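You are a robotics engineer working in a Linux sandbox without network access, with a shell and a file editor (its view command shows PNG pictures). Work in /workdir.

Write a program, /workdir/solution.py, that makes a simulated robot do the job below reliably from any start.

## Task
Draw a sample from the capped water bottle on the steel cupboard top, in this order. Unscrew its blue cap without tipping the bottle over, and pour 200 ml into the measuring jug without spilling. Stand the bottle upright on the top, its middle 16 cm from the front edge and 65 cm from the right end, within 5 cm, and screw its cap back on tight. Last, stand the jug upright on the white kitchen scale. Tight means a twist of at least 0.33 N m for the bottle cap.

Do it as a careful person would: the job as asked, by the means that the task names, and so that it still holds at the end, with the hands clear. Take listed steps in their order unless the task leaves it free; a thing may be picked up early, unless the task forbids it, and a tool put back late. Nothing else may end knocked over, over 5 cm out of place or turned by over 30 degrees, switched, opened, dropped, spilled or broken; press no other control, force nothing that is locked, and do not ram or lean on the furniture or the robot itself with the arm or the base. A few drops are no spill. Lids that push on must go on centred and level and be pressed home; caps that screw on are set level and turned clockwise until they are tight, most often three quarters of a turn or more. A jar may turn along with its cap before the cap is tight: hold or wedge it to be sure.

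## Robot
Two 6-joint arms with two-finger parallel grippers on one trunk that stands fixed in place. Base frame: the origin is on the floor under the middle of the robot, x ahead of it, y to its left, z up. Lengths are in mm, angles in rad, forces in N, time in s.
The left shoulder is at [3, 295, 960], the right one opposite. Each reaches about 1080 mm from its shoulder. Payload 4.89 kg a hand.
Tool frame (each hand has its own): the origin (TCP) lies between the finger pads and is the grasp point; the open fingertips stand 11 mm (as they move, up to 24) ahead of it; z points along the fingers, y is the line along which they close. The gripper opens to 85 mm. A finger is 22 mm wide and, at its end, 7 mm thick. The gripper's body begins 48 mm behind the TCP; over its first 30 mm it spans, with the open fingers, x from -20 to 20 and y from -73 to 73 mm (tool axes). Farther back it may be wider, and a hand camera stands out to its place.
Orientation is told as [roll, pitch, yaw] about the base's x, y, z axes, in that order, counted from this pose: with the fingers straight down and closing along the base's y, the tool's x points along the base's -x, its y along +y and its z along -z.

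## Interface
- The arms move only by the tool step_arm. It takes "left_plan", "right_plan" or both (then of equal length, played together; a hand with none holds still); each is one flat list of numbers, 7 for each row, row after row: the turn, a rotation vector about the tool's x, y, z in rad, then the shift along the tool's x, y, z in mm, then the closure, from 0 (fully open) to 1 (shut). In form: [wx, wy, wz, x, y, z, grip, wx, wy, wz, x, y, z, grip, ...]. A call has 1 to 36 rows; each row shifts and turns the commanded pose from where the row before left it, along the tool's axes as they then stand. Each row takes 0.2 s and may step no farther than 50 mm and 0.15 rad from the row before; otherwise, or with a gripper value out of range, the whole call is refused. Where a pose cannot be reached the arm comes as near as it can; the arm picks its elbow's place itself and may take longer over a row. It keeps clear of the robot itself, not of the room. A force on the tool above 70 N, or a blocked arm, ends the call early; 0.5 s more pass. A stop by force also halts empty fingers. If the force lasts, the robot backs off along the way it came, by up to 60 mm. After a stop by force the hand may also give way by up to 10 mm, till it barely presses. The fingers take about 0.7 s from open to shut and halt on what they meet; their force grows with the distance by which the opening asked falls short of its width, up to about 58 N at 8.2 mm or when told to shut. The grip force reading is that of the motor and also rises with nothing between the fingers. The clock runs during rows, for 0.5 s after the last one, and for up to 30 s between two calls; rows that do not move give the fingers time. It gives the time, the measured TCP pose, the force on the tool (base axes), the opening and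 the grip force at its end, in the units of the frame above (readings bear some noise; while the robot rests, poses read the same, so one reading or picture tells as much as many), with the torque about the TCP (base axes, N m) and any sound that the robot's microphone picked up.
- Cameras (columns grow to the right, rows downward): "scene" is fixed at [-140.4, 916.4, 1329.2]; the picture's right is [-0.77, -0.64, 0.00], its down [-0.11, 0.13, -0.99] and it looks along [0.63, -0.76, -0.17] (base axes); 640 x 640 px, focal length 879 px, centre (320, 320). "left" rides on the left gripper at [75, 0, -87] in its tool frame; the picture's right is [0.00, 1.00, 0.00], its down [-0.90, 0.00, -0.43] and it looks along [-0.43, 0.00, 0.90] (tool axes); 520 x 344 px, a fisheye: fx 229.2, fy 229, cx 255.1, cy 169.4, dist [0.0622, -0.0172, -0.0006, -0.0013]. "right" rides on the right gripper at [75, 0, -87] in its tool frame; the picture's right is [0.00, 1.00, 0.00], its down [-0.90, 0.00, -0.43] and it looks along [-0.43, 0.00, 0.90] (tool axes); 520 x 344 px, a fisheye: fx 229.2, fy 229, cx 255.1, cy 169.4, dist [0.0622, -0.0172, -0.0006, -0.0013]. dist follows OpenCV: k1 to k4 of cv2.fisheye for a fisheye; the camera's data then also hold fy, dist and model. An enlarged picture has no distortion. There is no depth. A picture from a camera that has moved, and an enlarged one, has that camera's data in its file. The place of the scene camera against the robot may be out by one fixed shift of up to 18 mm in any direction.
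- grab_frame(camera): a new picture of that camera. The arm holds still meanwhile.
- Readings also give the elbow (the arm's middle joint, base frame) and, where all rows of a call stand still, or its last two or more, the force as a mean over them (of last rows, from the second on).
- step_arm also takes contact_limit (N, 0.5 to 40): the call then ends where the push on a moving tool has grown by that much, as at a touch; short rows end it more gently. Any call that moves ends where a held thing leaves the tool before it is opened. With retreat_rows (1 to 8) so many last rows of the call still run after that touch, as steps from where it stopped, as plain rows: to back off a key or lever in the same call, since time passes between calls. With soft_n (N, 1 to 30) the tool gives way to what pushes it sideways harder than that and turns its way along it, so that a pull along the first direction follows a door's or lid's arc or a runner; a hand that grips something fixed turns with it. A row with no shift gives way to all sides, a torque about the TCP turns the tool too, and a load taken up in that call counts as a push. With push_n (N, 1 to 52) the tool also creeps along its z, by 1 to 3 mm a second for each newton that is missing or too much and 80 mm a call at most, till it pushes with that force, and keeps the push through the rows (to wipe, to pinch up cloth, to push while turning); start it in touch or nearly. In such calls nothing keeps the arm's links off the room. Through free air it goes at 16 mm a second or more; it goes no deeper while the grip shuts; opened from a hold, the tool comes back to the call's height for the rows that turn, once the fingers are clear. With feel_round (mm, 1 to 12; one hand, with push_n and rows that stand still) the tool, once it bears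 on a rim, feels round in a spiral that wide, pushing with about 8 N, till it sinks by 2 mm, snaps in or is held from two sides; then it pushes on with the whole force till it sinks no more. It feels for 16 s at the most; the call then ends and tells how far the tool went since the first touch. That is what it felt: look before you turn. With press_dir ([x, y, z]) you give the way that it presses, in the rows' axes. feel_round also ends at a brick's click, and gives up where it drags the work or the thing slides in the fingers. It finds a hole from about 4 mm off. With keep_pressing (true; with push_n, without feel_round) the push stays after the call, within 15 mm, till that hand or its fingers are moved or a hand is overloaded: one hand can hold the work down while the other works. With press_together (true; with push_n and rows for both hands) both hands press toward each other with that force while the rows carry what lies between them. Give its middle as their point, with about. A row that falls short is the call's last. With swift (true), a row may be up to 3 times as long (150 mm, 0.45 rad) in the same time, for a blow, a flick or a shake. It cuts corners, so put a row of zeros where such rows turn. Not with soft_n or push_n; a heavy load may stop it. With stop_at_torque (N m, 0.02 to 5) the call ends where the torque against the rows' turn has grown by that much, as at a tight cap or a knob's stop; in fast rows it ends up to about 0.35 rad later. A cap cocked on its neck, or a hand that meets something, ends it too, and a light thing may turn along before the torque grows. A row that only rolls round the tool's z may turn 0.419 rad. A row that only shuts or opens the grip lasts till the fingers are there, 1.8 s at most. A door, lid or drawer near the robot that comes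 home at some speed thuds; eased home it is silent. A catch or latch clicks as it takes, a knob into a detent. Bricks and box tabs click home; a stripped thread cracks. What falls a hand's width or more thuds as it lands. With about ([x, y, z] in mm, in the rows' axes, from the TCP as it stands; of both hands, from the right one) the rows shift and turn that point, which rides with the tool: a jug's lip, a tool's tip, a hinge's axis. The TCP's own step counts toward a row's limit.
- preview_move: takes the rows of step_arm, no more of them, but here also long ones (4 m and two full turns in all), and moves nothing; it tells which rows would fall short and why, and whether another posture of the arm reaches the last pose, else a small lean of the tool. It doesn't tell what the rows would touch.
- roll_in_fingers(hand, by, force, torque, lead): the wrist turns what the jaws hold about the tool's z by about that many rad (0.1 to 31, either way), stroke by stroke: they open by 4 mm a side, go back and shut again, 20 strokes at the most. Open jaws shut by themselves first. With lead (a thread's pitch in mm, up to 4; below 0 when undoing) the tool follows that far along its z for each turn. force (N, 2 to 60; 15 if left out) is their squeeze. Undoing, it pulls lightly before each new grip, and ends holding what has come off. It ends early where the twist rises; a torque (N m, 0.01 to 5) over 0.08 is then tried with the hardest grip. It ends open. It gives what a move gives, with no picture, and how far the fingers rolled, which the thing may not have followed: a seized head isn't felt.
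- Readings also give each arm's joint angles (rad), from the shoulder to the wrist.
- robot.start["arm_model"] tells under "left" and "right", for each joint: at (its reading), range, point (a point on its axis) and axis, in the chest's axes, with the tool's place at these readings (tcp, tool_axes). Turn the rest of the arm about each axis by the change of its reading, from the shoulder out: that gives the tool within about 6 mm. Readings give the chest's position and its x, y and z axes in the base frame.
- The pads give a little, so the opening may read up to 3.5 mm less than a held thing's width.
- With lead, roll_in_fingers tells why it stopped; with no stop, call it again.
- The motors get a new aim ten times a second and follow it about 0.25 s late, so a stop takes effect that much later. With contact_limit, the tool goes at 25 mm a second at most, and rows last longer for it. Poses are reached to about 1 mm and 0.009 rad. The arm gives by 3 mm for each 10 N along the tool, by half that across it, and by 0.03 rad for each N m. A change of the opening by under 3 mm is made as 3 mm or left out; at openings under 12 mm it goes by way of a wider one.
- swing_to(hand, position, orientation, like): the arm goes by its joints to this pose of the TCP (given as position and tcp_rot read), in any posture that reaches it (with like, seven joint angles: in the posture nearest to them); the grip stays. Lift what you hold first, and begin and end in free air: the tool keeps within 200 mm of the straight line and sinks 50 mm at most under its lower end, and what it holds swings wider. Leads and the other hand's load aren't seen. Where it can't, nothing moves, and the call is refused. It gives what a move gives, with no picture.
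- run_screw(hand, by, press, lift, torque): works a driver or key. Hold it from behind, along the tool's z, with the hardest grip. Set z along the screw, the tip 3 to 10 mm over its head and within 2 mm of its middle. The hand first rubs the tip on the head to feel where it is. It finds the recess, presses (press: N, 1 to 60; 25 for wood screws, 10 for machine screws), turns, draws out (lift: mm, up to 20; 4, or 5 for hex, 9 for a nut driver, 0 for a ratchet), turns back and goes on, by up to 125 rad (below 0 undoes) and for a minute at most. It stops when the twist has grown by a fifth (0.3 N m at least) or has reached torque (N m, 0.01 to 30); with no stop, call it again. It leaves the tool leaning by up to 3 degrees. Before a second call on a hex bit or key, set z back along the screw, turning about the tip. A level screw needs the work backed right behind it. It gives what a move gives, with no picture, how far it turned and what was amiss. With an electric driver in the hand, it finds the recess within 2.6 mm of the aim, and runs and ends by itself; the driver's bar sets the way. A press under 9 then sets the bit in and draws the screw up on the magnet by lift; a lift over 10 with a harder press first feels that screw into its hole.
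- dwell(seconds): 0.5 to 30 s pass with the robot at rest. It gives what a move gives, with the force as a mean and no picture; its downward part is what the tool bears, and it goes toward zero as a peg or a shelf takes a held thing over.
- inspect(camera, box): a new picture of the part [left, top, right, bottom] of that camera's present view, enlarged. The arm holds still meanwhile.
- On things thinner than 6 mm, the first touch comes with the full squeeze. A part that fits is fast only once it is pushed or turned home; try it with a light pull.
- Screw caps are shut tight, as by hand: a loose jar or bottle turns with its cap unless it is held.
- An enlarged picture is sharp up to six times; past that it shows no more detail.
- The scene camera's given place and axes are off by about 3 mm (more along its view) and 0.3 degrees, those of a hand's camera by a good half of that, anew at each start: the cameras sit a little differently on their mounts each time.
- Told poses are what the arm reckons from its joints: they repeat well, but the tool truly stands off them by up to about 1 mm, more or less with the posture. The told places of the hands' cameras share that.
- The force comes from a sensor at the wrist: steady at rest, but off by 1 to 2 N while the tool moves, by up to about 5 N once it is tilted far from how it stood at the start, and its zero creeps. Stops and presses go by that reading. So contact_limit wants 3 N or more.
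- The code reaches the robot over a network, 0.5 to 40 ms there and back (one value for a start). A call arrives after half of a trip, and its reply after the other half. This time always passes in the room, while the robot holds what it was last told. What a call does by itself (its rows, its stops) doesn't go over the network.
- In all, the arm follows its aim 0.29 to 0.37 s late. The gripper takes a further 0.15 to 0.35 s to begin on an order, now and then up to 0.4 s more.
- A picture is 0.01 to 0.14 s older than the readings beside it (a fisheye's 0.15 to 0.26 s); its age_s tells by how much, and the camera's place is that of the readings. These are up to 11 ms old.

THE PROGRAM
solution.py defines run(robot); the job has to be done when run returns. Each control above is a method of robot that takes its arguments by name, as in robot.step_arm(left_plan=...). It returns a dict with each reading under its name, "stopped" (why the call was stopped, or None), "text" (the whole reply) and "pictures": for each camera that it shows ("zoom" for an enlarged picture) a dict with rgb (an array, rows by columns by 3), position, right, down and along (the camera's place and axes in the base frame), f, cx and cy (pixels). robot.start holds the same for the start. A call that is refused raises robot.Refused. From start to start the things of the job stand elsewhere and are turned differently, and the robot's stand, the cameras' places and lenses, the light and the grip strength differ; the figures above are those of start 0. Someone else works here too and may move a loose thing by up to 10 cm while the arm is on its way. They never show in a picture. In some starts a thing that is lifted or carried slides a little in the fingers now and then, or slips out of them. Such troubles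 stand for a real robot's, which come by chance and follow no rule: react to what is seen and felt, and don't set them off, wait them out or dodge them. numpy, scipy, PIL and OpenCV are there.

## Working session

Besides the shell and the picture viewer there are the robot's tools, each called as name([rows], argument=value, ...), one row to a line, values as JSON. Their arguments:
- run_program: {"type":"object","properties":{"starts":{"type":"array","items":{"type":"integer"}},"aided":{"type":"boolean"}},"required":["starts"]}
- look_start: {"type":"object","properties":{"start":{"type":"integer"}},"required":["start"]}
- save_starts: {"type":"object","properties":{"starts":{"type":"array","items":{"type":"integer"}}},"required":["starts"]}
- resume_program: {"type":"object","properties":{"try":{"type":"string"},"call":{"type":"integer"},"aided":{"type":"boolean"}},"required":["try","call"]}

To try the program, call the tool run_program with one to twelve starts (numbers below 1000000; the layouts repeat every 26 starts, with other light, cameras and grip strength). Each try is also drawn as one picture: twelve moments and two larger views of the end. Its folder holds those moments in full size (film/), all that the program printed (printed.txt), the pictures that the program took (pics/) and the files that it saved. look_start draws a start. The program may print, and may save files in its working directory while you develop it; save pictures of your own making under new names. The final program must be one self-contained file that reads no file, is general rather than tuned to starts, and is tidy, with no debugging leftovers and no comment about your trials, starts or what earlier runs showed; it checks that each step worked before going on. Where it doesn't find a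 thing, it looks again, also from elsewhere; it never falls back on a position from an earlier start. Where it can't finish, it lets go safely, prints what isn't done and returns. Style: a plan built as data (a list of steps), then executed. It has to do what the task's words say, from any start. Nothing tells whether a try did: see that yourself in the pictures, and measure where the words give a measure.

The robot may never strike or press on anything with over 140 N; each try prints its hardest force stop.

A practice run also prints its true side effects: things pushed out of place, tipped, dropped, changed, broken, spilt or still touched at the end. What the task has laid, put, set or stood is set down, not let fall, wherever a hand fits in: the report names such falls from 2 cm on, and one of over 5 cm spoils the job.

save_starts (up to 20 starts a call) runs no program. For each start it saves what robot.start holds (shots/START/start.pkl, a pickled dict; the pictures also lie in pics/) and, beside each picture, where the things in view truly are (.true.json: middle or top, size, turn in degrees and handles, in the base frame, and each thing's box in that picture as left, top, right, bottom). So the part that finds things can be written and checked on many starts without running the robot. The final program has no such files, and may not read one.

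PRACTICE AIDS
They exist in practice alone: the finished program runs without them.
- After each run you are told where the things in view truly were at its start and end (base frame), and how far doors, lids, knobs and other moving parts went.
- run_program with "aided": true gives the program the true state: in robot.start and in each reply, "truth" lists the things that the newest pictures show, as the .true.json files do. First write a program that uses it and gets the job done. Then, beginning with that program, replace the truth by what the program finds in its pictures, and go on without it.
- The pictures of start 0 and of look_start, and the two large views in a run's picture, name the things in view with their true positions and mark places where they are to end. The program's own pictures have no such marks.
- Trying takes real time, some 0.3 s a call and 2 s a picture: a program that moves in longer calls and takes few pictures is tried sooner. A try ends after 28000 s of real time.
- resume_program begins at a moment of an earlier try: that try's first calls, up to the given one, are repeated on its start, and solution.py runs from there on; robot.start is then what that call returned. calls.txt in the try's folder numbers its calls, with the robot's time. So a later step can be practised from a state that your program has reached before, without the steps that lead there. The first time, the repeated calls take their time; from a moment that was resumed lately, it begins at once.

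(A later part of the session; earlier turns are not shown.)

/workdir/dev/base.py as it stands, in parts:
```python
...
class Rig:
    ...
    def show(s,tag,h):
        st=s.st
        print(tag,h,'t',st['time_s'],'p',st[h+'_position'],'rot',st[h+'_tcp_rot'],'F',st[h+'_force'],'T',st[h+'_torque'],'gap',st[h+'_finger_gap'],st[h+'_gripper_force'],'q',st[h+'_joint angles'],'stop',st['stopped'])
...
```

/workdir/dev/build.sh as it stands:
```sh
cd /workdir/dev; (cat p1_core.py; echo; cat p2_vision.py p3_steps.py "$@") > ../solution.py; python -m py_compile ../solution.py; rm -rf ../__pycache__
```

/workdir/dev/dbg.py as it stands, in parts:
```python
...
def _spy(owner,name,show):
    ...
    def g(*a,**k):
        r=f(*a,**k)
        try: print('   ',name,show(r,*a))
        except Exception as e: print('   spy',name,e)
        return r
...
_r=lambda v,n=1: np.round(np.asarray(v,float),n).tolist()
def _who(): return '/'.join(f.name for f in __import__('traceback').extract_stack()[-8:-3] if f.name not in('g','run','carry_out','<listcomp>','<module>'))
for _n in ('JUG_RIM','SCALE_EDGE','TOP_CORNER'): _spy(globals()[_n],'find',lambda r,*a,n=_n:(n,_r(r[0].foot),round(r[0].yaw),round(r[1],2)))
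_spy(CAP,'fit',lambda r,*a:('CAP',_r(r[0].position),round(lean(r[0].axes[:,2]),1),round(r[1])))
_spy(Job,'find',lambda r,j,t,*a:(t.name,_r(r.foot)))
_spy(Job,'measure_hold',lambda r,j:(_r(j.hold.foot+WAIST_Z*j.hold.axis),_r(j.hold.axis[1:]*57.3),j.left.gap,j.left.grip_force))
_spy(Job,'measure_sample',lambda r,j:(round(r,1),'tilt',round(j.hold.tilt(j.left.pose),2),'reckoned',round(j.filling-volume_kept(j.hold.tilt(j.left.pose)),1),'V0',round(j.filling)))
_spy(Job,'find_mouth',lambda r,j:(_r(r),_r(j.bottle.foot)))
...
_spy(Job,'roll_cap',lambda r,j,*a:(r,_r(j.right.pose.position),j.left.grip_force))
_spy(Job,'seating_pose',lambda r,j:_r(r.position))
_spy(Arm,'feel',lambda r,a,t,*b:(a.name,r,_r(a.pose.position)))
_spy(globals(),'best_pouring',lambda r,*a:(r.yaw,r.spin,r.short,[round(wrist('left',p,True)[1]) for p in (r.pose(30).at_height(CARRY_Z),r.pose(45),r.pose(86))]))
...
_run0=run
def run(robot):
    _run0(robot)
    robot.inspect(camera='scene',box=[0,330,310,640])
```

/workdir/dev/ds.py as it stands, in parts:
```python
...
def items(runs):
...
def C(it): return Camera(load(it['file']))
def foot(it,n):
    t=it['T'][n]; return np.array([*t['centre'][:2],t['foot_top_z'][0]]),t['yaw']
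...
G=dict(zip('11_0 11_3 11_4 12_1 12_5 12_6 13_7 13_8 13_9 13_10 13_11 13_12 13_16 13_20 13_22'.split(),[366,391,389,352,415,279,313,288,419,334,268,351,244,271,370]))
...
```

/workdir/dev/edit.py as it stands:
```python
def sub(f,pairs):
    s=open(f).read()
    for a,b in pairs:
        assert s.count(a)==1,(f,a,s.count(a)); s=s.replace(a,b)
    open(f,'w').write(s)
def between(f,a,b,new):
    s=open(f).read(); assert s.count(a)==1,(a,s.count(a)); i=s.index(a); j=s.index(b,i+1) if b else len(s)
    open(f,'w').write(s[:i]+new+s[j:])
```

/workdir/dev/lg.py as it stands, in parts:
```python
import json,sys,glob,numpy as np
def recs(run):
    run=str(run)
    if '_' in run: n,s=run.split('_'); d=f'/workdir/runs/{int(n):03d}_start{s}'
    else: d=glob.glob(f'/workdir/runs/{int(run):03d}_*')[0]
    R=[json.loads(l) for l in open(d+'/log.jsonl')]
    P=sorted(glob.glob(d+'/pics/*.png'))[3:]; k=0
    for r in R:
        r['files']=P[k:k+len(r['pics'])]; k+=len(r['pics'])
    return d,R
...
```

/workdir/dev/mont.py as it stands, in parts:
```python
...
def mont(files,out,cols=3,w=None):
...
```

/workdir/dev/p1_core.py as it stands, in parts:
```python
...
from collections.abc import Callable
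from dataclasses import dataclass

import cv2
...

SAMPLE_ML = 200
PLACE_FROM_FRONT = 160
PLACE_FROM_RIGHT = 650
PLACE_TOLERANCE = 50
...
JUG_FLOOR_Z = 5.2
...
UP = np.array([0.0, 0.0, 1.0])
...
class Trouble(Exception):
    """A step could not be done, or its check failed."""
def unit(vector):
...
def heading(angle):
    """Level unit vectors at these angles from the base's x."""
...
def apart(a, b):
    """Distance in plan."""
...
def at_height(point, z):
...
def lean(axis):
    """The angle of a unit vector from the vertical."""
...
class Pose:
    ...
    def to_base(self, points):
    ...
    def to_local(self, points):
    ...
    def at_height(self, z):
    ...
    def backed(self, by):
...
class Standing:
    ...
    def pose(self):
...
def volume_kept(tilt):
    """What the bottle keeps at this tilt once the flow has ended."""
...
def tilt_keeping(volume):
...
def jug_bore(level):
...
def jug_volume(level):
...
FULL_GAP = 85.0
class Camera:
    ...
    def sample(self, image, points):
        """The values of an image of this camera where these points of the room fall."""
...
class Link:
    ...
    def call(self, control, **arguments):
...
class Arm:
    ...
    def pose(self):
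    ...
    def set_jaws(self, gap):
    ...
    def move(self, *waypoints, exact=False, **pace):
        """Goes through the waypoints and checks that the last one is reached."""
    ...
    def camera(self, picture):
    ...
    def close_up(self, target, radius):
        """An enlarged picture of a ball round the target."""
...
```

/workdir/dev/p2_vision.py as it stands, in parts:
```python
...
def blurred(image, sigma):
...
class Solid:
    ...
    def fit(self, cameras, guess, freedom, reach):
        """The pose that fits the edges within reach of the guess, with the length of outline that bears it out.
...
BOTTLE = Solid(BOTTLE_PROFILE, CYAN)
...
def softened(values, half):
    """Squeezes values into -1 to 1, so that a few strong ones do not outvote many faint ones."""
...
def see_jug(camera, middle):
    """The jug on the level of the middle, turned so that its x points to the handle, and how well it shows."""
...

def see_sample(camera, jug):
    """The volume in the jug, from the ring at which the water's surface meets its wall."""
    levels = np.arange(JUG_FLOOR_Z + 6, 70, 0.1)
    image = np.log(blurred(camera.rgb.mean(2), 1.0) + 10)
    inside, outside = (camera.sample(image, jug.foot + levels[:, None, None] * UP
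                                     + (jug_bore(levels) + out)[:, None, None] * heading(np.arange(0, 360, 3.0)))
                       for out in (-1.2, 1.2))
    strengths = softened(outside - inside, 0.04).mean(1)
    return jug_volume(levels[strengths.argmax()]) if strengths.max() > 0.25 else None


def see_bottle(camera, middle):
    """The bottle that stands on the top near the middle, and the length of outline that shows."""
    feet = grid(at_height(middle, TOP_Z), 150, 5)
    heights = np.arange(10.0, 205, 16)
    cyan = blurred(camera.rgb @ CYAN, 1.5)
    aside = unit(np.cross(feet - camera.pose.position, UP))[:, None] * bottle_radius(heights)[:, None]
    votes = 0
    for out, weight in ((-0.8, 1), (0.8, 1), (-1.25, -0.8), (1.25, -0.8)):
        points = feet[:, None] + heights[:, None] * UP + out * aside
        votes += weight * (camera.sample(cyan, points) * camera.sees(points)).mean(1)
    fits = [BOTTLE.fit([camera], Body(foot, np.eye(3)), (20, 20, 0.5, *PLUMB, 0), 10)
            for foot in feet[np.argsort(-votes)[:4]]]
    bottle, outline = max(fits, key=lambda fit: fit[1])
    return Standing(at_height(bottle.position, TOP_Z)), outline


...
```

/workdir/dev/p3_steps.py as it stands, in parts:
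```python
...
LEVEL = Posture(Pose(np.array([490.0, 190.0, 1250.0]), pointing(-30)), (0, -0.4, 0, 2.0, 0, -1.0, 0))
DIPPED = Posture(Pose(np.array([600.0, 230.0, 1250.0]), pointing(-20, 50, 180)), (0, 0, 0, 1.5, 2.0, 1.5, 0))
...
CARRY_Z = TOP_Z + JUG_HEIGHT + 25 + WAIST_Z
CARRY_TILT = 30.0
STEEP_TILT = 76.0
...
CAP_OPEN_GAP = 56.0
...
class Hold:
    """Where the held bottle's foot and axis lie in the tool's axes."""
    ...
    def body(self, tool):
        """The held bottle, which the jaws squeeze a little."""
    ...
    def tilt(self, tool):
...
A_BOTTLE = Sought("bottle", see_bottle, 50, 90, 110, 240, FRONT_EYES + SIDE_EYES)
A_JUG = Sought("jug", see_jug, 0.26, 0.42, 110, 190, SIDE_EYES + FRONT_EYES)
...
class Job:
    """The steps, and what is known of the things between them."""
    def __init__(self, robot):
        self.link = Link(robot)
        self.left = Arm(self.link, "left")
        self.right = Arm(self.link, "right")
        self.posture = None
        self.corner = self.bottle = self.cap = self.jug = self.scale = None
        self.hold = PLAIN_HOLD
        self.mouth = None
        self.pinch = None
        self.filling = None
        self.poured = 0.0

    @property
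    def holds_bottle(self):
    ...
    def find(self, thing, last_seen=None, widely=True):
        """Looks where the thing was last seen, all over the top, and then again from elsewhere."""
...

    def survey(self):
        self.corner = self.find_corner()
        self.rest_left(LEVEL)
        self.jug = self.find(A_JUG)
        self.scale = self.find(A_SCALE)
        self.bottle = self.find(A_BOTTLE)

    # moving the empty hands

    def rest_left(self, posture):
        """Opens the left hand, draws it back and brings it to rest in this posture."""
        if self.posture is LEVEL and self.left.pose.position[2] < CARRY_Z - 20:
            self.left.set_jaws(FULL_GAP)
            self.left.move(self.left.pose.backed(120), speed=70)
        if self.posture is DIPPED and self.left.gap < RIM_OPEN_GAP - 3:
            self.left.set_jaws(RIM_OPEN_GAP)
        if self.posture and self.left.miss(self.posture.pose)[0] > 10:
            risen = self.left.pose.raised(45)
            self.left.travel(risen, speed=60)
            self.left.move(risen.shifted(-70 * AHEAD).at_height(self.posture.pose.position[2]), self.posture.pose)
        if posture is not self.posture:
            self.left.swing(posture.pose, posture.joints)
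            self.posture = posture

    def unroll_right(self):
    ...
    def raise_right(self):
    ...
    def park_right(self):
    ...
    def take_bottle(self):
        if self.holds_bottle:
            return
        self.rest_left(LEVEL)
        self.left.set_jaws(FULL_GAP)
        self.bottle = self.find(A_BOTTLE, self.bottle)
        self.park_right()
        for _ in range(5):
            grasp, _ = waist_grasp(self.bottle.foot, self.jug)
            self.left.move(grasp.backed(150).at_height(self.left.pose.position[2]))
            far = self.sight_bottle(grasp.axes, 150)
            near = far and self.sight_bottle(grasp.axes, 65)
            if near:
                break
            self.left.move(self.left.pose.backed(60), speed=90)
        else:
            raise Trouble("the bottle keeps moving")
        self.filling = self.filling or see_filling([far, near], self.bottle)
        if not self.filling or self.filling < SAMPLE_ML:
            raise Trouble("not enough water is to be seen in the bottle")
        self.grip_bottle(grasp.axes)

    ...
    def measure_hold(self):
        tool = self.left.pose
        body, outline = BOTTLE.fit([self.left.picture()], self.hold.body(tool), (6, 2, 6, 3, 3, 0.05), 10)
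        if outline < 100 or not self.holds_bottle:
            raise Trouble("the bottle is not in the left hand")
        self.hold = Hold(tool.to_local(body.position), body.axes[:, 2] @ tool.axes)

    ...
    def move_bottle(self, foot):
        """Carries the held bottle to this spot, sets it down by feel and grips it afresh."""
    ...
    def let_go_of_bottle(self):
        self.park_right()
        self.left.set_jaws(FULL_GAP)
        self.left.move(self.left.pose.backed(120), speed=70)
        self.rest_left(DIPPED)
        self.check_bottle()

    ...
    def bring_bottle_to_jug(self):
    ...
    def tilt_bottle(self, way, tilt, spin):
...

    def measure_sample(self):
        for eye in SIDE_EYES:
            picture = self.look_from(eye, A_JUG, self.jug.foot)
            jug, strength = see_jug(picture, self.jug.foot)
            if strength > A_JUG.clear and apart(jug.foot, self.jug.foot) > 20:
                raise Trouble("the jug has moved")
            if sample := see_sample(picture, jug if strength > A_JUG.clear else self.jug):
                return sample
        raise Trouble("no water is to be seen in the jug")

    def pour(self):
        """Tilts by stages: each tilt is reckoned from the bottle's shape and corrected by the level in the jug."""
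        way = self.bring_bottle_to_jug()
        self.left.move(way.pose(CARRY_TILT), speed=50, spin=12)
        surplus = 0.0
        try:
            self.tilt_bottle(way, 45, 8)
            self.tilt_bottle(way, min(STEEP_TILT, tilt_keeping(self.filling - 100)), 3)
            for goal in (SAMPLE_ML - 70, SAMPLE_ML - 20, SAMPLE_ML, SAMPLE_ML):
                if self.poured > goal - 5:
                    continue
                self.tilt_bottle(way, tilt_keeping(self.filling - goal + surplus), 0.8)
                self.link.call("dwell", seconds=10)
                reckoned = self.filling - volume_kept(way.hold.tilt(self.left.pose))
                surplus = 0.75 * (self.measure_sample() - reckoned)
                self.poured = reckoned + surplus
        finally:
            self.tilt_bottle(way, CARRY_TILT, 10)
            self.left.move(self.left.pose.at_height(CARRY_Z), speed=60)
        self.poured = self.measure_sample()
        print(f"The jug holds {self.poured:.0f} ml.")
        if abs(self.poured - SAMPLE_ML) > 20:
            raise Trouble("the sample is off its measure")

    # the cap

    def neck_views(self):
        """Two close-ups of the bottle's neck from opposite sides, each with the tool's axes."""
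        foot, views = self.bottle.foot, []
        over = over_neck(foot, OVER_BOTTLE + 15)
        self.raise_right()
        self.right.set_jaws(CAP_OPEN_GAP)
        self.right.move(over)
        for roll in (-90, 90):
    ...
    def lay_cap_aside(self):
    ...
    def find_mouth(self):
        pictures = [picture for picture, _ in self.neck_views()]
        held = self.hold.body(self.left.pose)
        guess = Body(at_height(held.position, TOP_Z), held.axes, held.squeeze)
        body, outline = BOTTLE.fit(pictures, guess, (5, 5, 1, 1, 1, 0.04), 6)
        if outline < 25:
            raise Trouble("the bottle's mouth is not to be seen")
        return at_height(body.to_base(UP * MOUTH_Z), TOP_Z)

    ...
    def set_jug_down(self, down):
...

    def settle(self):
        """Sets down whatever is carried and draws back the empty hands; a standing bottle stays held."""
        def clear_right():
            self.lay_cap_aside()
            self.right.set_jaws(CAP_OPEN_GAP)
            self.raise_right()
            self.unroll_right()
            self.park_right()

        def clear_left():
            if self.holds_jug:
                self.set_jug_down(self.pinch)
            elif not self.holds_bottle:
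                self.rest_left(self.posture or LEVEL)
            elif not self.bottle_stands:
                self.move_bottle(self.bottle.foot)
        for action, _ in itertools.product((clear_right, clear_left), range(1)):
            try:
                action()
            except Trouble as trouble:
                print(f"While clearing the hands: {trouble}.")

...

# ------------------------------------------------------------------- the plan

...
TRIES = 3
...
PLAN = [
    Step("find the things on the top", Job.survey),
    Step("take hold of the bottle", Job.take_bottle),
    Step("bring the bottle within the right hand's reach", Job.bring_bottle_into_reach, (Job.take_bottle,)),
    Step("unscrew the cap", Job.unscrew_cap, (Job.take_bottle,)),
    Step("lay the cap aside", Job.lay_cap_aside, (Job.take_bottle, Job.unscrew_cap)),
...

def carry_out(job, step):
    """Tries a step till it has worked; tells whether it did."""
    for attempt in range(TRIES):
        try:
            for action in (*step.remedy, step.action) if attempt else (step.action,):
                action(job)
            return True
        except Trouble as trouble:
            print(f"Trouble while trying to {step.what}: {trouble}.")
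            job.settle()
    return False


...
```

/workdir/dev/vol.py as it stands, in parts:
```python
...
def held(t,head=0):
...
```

View /tmp/c.png

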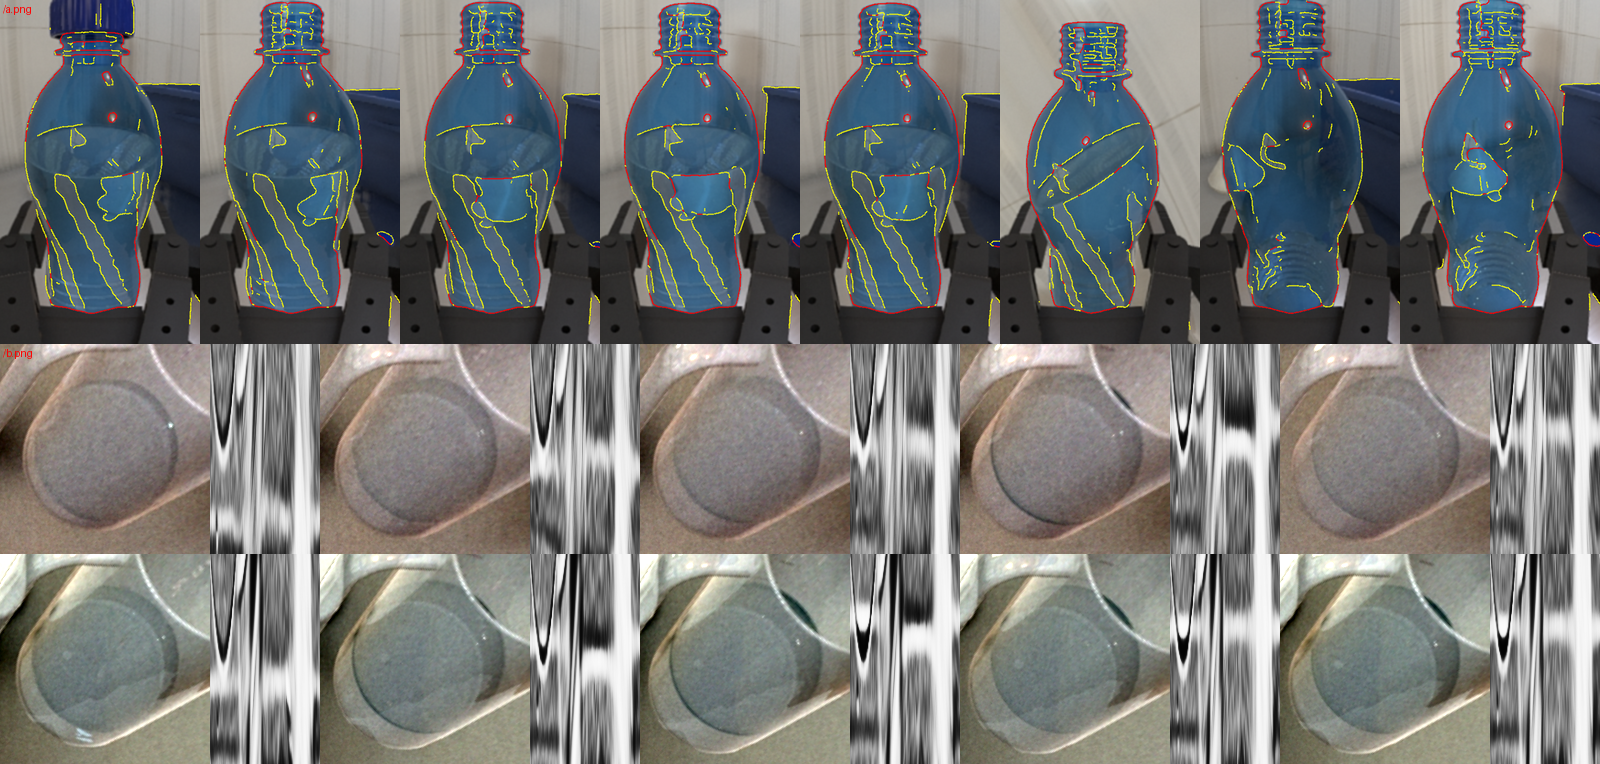

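```bash
cd /workdir/dev; cat > t20.py <<'E'
from ds import *
D=items(list(G)+['21_0','21_9'])
def S2(camera,jug,d=1.2,soft=.04,sig=1.0):
    levels = np.arange(JUG_FLOOR_Z + 5, 50, 0.25); outs=np.arange(-2.5,2.51,.25)
    image = np.log(blurred(camera.rgb.mean(2), sig) + 10)
    f=lambda o:camera.sample(image, jug.foot + levels[:, None, None] * UP+ (jug_bore(levels) + o)[:, None, None] * heading(np.arange(0, 360, 3.0)))
    S=np.array([softened(f(o+d)-f(o-d),soft).mean(1) for o in outs]); S=ndimage.gaussian_filter(S,(1,2),mode='nearest')
    i,k=np.unravel_index(S.argmax(),S.shape); return jug_volume(levels[k]),outs[i],S.max()
rows=[]
for it in D:
    if it['name']=='stand_bottle/look_at_jug' or ('measure_sample' in it['name'] and it['k']<6):
        c=C(it); run=it['run']; f=foot(it,'measuring jug')[0]; j,q=see_jug(c,f)
        r=[S2(c,j),S2(c,j,.8),S2(c,j,2,.06),S2(c,j,1.2,.15)]; tr=G.get(run,160)-160
        print(run,tr,*['| %5.1f %5.2f %.2f'%(a-tr,b,s) for a,b,s in r])
        if tr: rows.append([a-tr for a,b,s in r])
print(np.mean(rows,0),np.std(rows,0))
for it in D:
    if it['run']=='21_0' and 'measure_sample' in it['name'] and it['k']<5:
        t=it['left']; ax=unit(np.array([1,.4/57.3,-4.5/57.3])); h=Hold(np.array([-6.2,-2.4,7.5])-138*ax,ax)
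        b,n=BOTTLE.fit([C(it)],h.body(t),(8,5,8,3,3,.02),10); print(h.tilt(t),lean(b.axes[:,2]),t.to_local(b.to_base(UP*138)).round(1),((b.axes[:,2]@t.axes)[1:]*57.3).round(1),n)
E
python t20.py; python lg.py 21_0 89 117 left | cut -c1-220
```

```text
11_0 206 |  -6.5  0.00 0.72 |  -6.5  0.00 0.62 |  -6.5  0.00 0.65 |  -6.5  0.00 0.30
11_3 231 |  -2.4  0.25 0.65 |  -2.4  0.25 0.56 |  -2.4  0.50 0.60 |  -0.5  0.50 0.28
11_4 229 |   3.5  0.00 0.61 |   3.5  0.00 0.57 |  -0.4  0.50 0.55 |   5.4  0.00 0.33
12_1 192 |  -2.2  0.25 0.71 |  -2.2  0.00 0.63 |  -2.2  0.25 0.67 |  -2.2  0.25 0.33
12_5 255 |  -6.9  0.75 0.64 |  -6.9  0.50 0.59 |  -8.8  0.75 0.59 |  -6.9  0.50 0.34
12_6 119 |  -5.2  0.25 0.78 |  -5.2  0.25 0.70 |  -3.3  0.00 0.70 |  -5.2  0.25 0.37
13_7 153 |   2.4  0.00 0.81 |   2.4  0.00 0.73 |   2.4  0.00 0.74 |   2.4  0.00 0.39
13_8 128 |  -4.8  0.75 0.53 |  -4.8  0.75 0.44 |  -4.8  1.00 0.48 |  -4.8  0.75 0.20
13_9 259 |  -3.0 -0.25 0.56 |  -3.0 -0.25 0.51 |  -6.9 -0.50 0.52 |  -3.0 -0.25 0.28
13_10 174 |   0.5  0.00 0.67 |   0.5  0.00 0.59 |   0.5  0.00 0.64 |   0.5  0.00 0.32
13_11 108 |   2.1 -0.25 0.72 |   2.1  0.00 0.64 |   2.1 -0.25 0.67 |   2.1  0.00 0.33
13_12 191 |   0.7  0.25 0.77 |   0.7  0.25 0.70 |   0.7  0.25 0.71 |   0.7  0.25 0.41
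13_16 84 |   3.7 -0.25 0.70 |   3.7 -0.25 0.60 |   3.7 -0.25 0.65 |   3.7 -0.25 0.28
13_20 111 |   8.5 -0.50 0.76 |   8.5 -0.50 0.68 |  10.3 -0.50 0.72 |   8.5 -0.50 0.37
13_22 210 |  -2.8  0.50 0.65 |  -2.8  0.50 0.58 |   1.1  0.25 0.58 |  -2.8  0.25 0.30
21_0 0 |  72.9 -0.50 0.61 |  74.7 -0.50 0.51 |  74.7 -0.75 0.55 |  74.7 -0.50 0.24
21_0 0 | 163.0 -0.75 0.70 | 163.0 -0.75 0.60 | 163.0 -0.75 0.66 | 163.0 -0.75 0.28
21_0 0 | 182.1 -0.25 0.67 | 182.1 -0.25 0.57 | 180.2 -0.25 0.63 | 182.1 -0.25 0.28
21_0 0 | 201.4  1.00 0.65 | 201.4  1.00 0.59 | 201.4  1.00 0.57 | 201.4  1.25 0.32
21_0 0 | 197.5 -0.25 0.63 | 199.5  0.00 0.56 | 195.6 -0.25 0.55 | 197.5  0.00 0.28
21_9 0 | 140.2  0.00 0.74 | 140.2  0.00 0.65 | 142.1  0.00 0.69 | 140.2  0.00 0.34
21_9 0 | 191.7  1.00 0.57 | 189.8  1.00 0.54 | 182.1  0.50 0.49 | 189.8  1.25 0.30
21_9 0 | 226.6  0.75 0.62 | 226.6  1.00 0.58 | 228.6  0.75 0.54 | 226.6  1.00 0.34
21_9 0 | 226.6 -0.25 0.68 | 224.7 -0.25 0.62 | 226.6 -0.25 0.60 | 226.6 -0.25 0.34
21_9 0 | 226.6 -0.25 0.67 | 226.6 -0.25 0.61 | 226.6 -0.25 0.60 | 226.6 -0.25 0.33
[-0.83876113 -0.83876113 -0.98338133 -0.57849596] [4.20304737 4.20304737 4.70384785 4.336941  ]
82.88021358074391 80.03816263201276 [ 1.3 -0.2  2.3] [-2.2 -3.2] 158.91336819085961
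86.54093182243886 83.72529473357372 [0.1 0.2 3.2] [-2.2 -3.3] 177.75144034219488
87.44526399313233 84.75473714493147 [-0.4  0.2  3.4] [-2.1 -3.2] 165.29310068589862
87.94656854344166 85.14311990653121 [-0.6  0.4  3.4] [-2.2 -3.2] 189.67681531192187
90 grab_frame ['picture:434', '_count:1557'] ['111_left.png']
91 184.6 step_arm ['look_from:954', '_count:1557'] [979.7, 96.8, 1207.7] [-1.817, 1.028, 1.355] F [-0.5, 1.8, -0.1] gap 48.0 33.5  []
92 inspect ['close_up:443', '_count:1557'] ['113_zoom.png']
93 187.5 step_arm ['move:406', '_count:1557'] [969.0, 94.9, 1122.2] [-1.651, 1.068, 1.37] F [-0.3, 2.1, -0.4] gap 47.7 31.7  []
94 190.1 step_arm ['move:406', '_count:1557'] [1012.4, 97.5, 1116.5] [-1.702, 0.81, 1.333] F [-0.3, 2.0, -1.1] gap 47.7 32.0  []
95 196.0 step_arm ['move:406', '_count:1557'] [1016.9, 112.3, 1116.4] [-1.733, 0.543, 1.314] F [-1.0, 1.5, -1.2] gap 47.7 32.2  []
96 201.8 step_arm ['move:406', '_count:1557'] [1021.5, 121.7, 1104.3] [-1.758, 0.272, 1.306] F [-1.0, 1.7, -0.4] gap 47.7 31.4  []
97 207.1 step_arm ['move:406', '_count:1557'] [1022.3, 122.9, 1085.4] [-1.765, 0.213, 1.302] F [0.1, 2.1, 0.0] gap 47.7 32.6  []
98 212.3 step_arm ['move:406', '_count:1557'] [1021.5, 123.8, 1087.4] [-1.77, 0.147, 1.302] F [-0.1, 2.1, 0.1] gap 47.7 32.2  []
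99 222.8 dwell ['pour:1189', '_count:1557'] [1021.5, 123.8, 1087.4] [-1.77, 0.147, 1.302] F [0.1, 2.0, 0.3] gap 47.7 31.7  []
100 223.6 step_arm ['look_from:954', '_count:1557'] [1021.5, 123.8, 1087.5] [-1.77, 0.147, 1.302] F [0.0, 2.5, 0.5] gap 47.7 32.3  []
101 inspect ['close_up:443', '_count:1557'] ['125_zoom.png']
102 228.8 step_arm ['move:406', '_count:1557'] [1021.4, 124.3, 1088.8] [-1.775, 0.091, 1.302] F [0.1, 1.8, 0.8] gap 47.7 32.1  []
103 239.3 dwell ['pour:1189', '_count:1557'] [1021.4, 124.3, 1089.2] [-1.771, 0.083, 1.302] F [-0.2, 1.6, 1.1] gap 47.7 31.4  []
104 240.2 step_arm ['look_from:954', '_count:1557'] [1021.4, 124.3, 1089.2] [-1.771, 0.083, 1.302] F [-0.2, 1.7, 1.0] gap 47.7 31.4  []
105 inspect ['close_up:443', '_count:1557'] ['130_zoom.png']
106 242.3 step_arm ['move:406', '_count:1557'] [1021.5, 124.6, 1088.6] [-1.782, 0.068, 1.292] F [-0.4, 1.8, 0.8] gap 47.7 31.4  []
107 252.8 dwell ['pour:1189', '_count:1557'] [1021.5, 124.5, 1088.6] [-1.782, 0.068, 1.292] F [-0.4, 1.9, 1.2] gap 47.7 31.5  []
108 253.6 step_arm ['look_from:954', '_count:1557'] [1021.5, 124.5, 1088.6] [-1.782, 0.068, 1.292] F [-0.5, 1.8, 1.3] gap 47.7 31.8  []
109 inspect ['close_up:443', '_count:1557'] ['135_zoom.png']
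110 254.7 step_arm ['move:406', '_count:1557'] [1021.5, 124.5, 1088.4] [-1.779, 0.059, 1.302] F [-0.1, 2.2, 1.2] gap 47.7 31.6  []
111 265.2 dwell ['pour:1189', '_count:1557'] [1021.5, 124.5, 1088.4] [-1.779, 0.059, 1.302] F [0.0, 2.2, 1.6] gap 47.7 30.9  []
112 266.1 step_arm ['look_from:954', '_count:1557'] [1021.5, 124.5, 1088.5] [-1.779, 0.059, 1.302] F [0.2, 1.8, 1.6] gap 47.7 31.1  []
113 inspect ['close_up:443', '_count:1557'] ['139_zoom.png']
114 272.6 step_arm ['move:406', '_count:1557'] [968.8, 94.4, 1123.2] [-1.644, 1.064, 1.373] F [0.4, 2.4, 1.6] gap 47.7 31.8  []
115 274.9 step_arm ['move:406', '_count:1557'] [968.8, 94.3, 1207.0] [-1.643, 1.064, 1.375] F [-0.2, 2.2, 0.4] gap 47.7 31.7  []
116 275.7 step_arm ['look_from:954', '_count:1557'] [968.3, 94.3, 1207.7] [-1.643, 1.064, 1.375] F [-0.3, 2.1, 0.6] gap 47.7 31.6  []
117 inspect ['close_up:443', '_count:1557'] ['144_zoom.png']
```

```bash
cd /workdir/dev; python - <<'E'
from edit import *
between('p2_vision.py','def see_sample(','def see_bottle(','''def see_sample(camera, jug):
    """The volume in the jug, from the circle that best fits the edge of the water's darker surface."""
    levels = np.arange(JUG_FLOOR_Z + 4, 60, 0.125)
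    image = np.log(blurred(camera.rgb.mean(2), 1.2) + 10)
    radii = jug_bore(levels) + np.arange(-3.0, 3.6, 0.25)[:, None]
    rings = camera.sample(image, jug.foot + levels[:, None, None] * UP
                          + radii[..., None, None] * heading(np.arange(0, 360, 3.0)))
    strengths = ndimage.gaussian_filter(softened(rings[10:] - rings[:-10], 0.04).mean(-1), (1, 4), mode="nearest")
    return jug_volume(levels[strengths.max(0).argmax()]) if strengths.max() > 0.35 else None


''')
between('p3_steps.py','    def measure_sample(','    # the cap\n','''    def measure_sample(self):
        """The volume in the jug as the right hand sees it from where it is, or None."""
        picture = self.right.close_up(self.jug.foot + UP * 85, 135)
        jug, strength = see_jug(picture, self.jug.foot)
        if strength > A_JUG.clear and apart(jug.foot, self.jug.foot) > 20:
            raise Trouble("the jug has moved")
        return see_sample(picture, jug if strength > A_JUG.clear else self.jug)

    def pour_by_stages(self, way):
        """Each tilt is reckoned from the bottle's shape; the level in the jug corrects it and ends the last."""
        surplus = 0.0
        for goal in (SAMPLE_ML - 85, SAMPLE_ML - 28, SAMPLE_ML + 4, SAMPLE_ML + 8, SAMPLE_ML + 12):
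            if self.poured > goal - 8:
                continue
            self.tilt_bottle(way, tilt_keeping(self.filling - goal + surplus), 0.8)
            for seconds in (0.5, 0.5, 1, 1.5, 2, 2) if goal > SAMPLE_ML else (9,):
                self.link.call("dwell", seconds=seconds)
                seen = self.measure_sample()
                self.poured = seen or self.poured
                if self.poured > SAMPLE_ML - 4:
                    return
            reckoned = self.filling - volume_kept(way.hold.tilt(self.left.pose))
            self.poured = seen or reckoned + surplus
            surplus = self.poured - reckoned

    def pour(self):
        way = self.bring_bottle_to_jug()
        self.left.move(way.pose(CARRY_TILT), speed=50, spin=12)
        try:
            self.tilt_bottle(way, 45, 8)
            self.tilt_bottle(way, min(STEEP_TILT, tilt_keeping(self.filling - 90)), 3)
            self.measure_hold()
            way = replace(way, hold=self.hold)
            self.pour_by_stages(way)
        finally:
            self.tilt_bottle(way, CARRY_TILT, 14)
            self.left.move(self.left.pose.at_height(CARRY_Z), speed=60)
        self.poured = self.measure_sample() or self.poured
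        print(f"The jug holds {self.poured:.0f} ml.")
        if self.poured < SAMPLE_ML - SAMPLE_TOLERANCE:
            raise Trouble("the jug holds too little")
        if self.poured > SAMPLE_ML + SAMPLE_TOLERANCE:
            self.faults.append(f"keep the sample to {SAMPLE_ML} ml")

''')
between('p3_steps.py','    def settle(self):','# ------------------------------------------------------------------- the plan','''    def clear_right(self):
        self.lay_cap_aside()
        self.right.set_jaws(CAP_OPEN_GAP)
        self.raise_right()
        self.unroll_right()
        self.park_right()

    def clear_left(self):
        """Sets down what the left hand carries, or draws it back empty; a standing bottle stays held."""
        if self.holds_jug:
            self.set_jug_down(self.pinch)
        elif not self.holds_bottle:
            self.rest_left(self.posture or LEVEL)
        elif not self.bottle_stands:
            self.move_bottle(self.bottle.foot)

    def release_standing_bottle(self):
        if self.holds_bottle and self.bottle_stands:
            self.rest_left(LEVEL)


''')
between('p3_steps.py','def carry_out(',None,'''def make_safe(job, *actions):
    for action in actions:
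        try:
            action(job)
        except Trouble as trouble:
            print(f"Trouble while clearing the hands: {trouble}.")


def carry_out(job, step):
    """Tries a step till it has worked; tells whether it did."""
    for attempt in range(TRIES):
        try:
            for action in (*step.remedy, step.action) if attempt else (step.action,):
                action(job)
            return True
        except Trouble as trouble:
            print(f"Trouble while trying to {step.what}: {trouble}.")
            make_safe(job, Job.clear_right, Job.clear_left)
    return False


def run(robot):
    job = Job(robot)
    to_do = list(PLAN)
    while to_do and carry_out(job, to_do[0]):
        to_do.pop(0)
    make_safe(job, Job.release_standing_bottle)
    not_done = job.faults + [step.what for step in to_do]
    print(f"Not done: {'; '.join(not_done)}." if not_done else "The job is done.")
''')
sub('p3_steps.py',[("outline < 100 or","outline < 40 or"),
("        self.poured = 0.0\n","        self.poured = 0.0\n        self.faults = []\n"),
("(5, 5, 1, 1, 1, 0.04), 6)","(8, 8, 1, 1, 1, 0.04), 10)"),
('''        self.left.set_jaws(FULL_GAP)
        self.left.move(self.left.pose.backed(120), speed=70)
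        self.rest_left(DIPPED)''','''        self.rest_left(DIPPED)'''),
('''        self.bottle = self.find(A_BOTTLE, self.bottle)

    # moving''','''
    # moving'''),
])
sub('p1_core.py',[("import dataclass\n","import dataclass, replace\n"),("SAMPLE_ML = 200\n","SAMPLE_ML = 200\nSAMPLE_TOLERANCE = 15\n")])
sub('dbg.py',[("(round(r,1),'tilt'","(r and round(r,1),'tilt'"),("print('   ',name,show(r,*a))","print('   ',name,str(show(r,*a)).replace('np.float64',''))"),
("for _n in ('JUG_RIM','SCALE_EDGE','TOP_CORNER'): _spy","for _n in (): _spy"),
("_spy(Job,'find',lambda r,j,t,*a:(t.name,_r(r.foot)))\n",""),
("_spy(Job,'seating_pose',lambda r,j:_r(r.position))\n",""),
("    _run0(robot)\n","    import sys; so=sys.stdout; sys.stdout=open('dbg.txt','w')\n    try: _run0(robot)\n    finally:\n        sys.stdout.close(); sys.stdout=so; print(''.join(l for l in open('dbg.txt') if l[:2] not in('  ','==')))\n")])
E
cat > rep.py <<'E'
import sys,glob,re
from mont import mont
from PIL import Image
import numpy as np
ds=sorted(glob.glob(f'/workdir/runs/{int(sys.argv[1]):03d}_*'),key=lambda d:int(d.split('start')[-1])); ims=[]
from PIL import ImageDraw
for d in ds:
    L=open(d+'/dbg.txt').read().split('\n')
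    print(d.split('/')[-1],'V0',*set(re.findall(r"'V0', (\d+)",'\n'.join(L))),' '.join('%s/%.0f'%(a,float(b)) for a,b in re.findall(r"measure_sample \(\(?([\w.]+)\)?, 'tilt', [\d.]+, 'reckoned', \(?([-\d.]+)",'\n'.join(L))))
    im=Image.open(sorted(glob.glob(d+'/pics/*.png'))[-1]).convert('RGB').crop((60,180,560,560)); ImageDraw.Draw(im).text((3,3),d.split('/')[-1],fill=(255,0,0),font_size=28); ims.append(np.array(im))
mont(ims,'/tmp/a.png',4,340)
E
sh build.sh log.py dbg.py
```

```text
Traceback (most recent call last):
  File "<stdin>", line 111, in <module>
  File "/workdir/dev/edit.py", line 4, in sub
    assert s.count(a)==1,(f,a,s.count(a)); s=s.replace(a,b)
           ^^^^^^^^^^^^^
AssertionError: ('p3_steps.py', '        self.bottle = self.find(A_BOTTLE, self.bottle)\n\n    # moving', 0)
```

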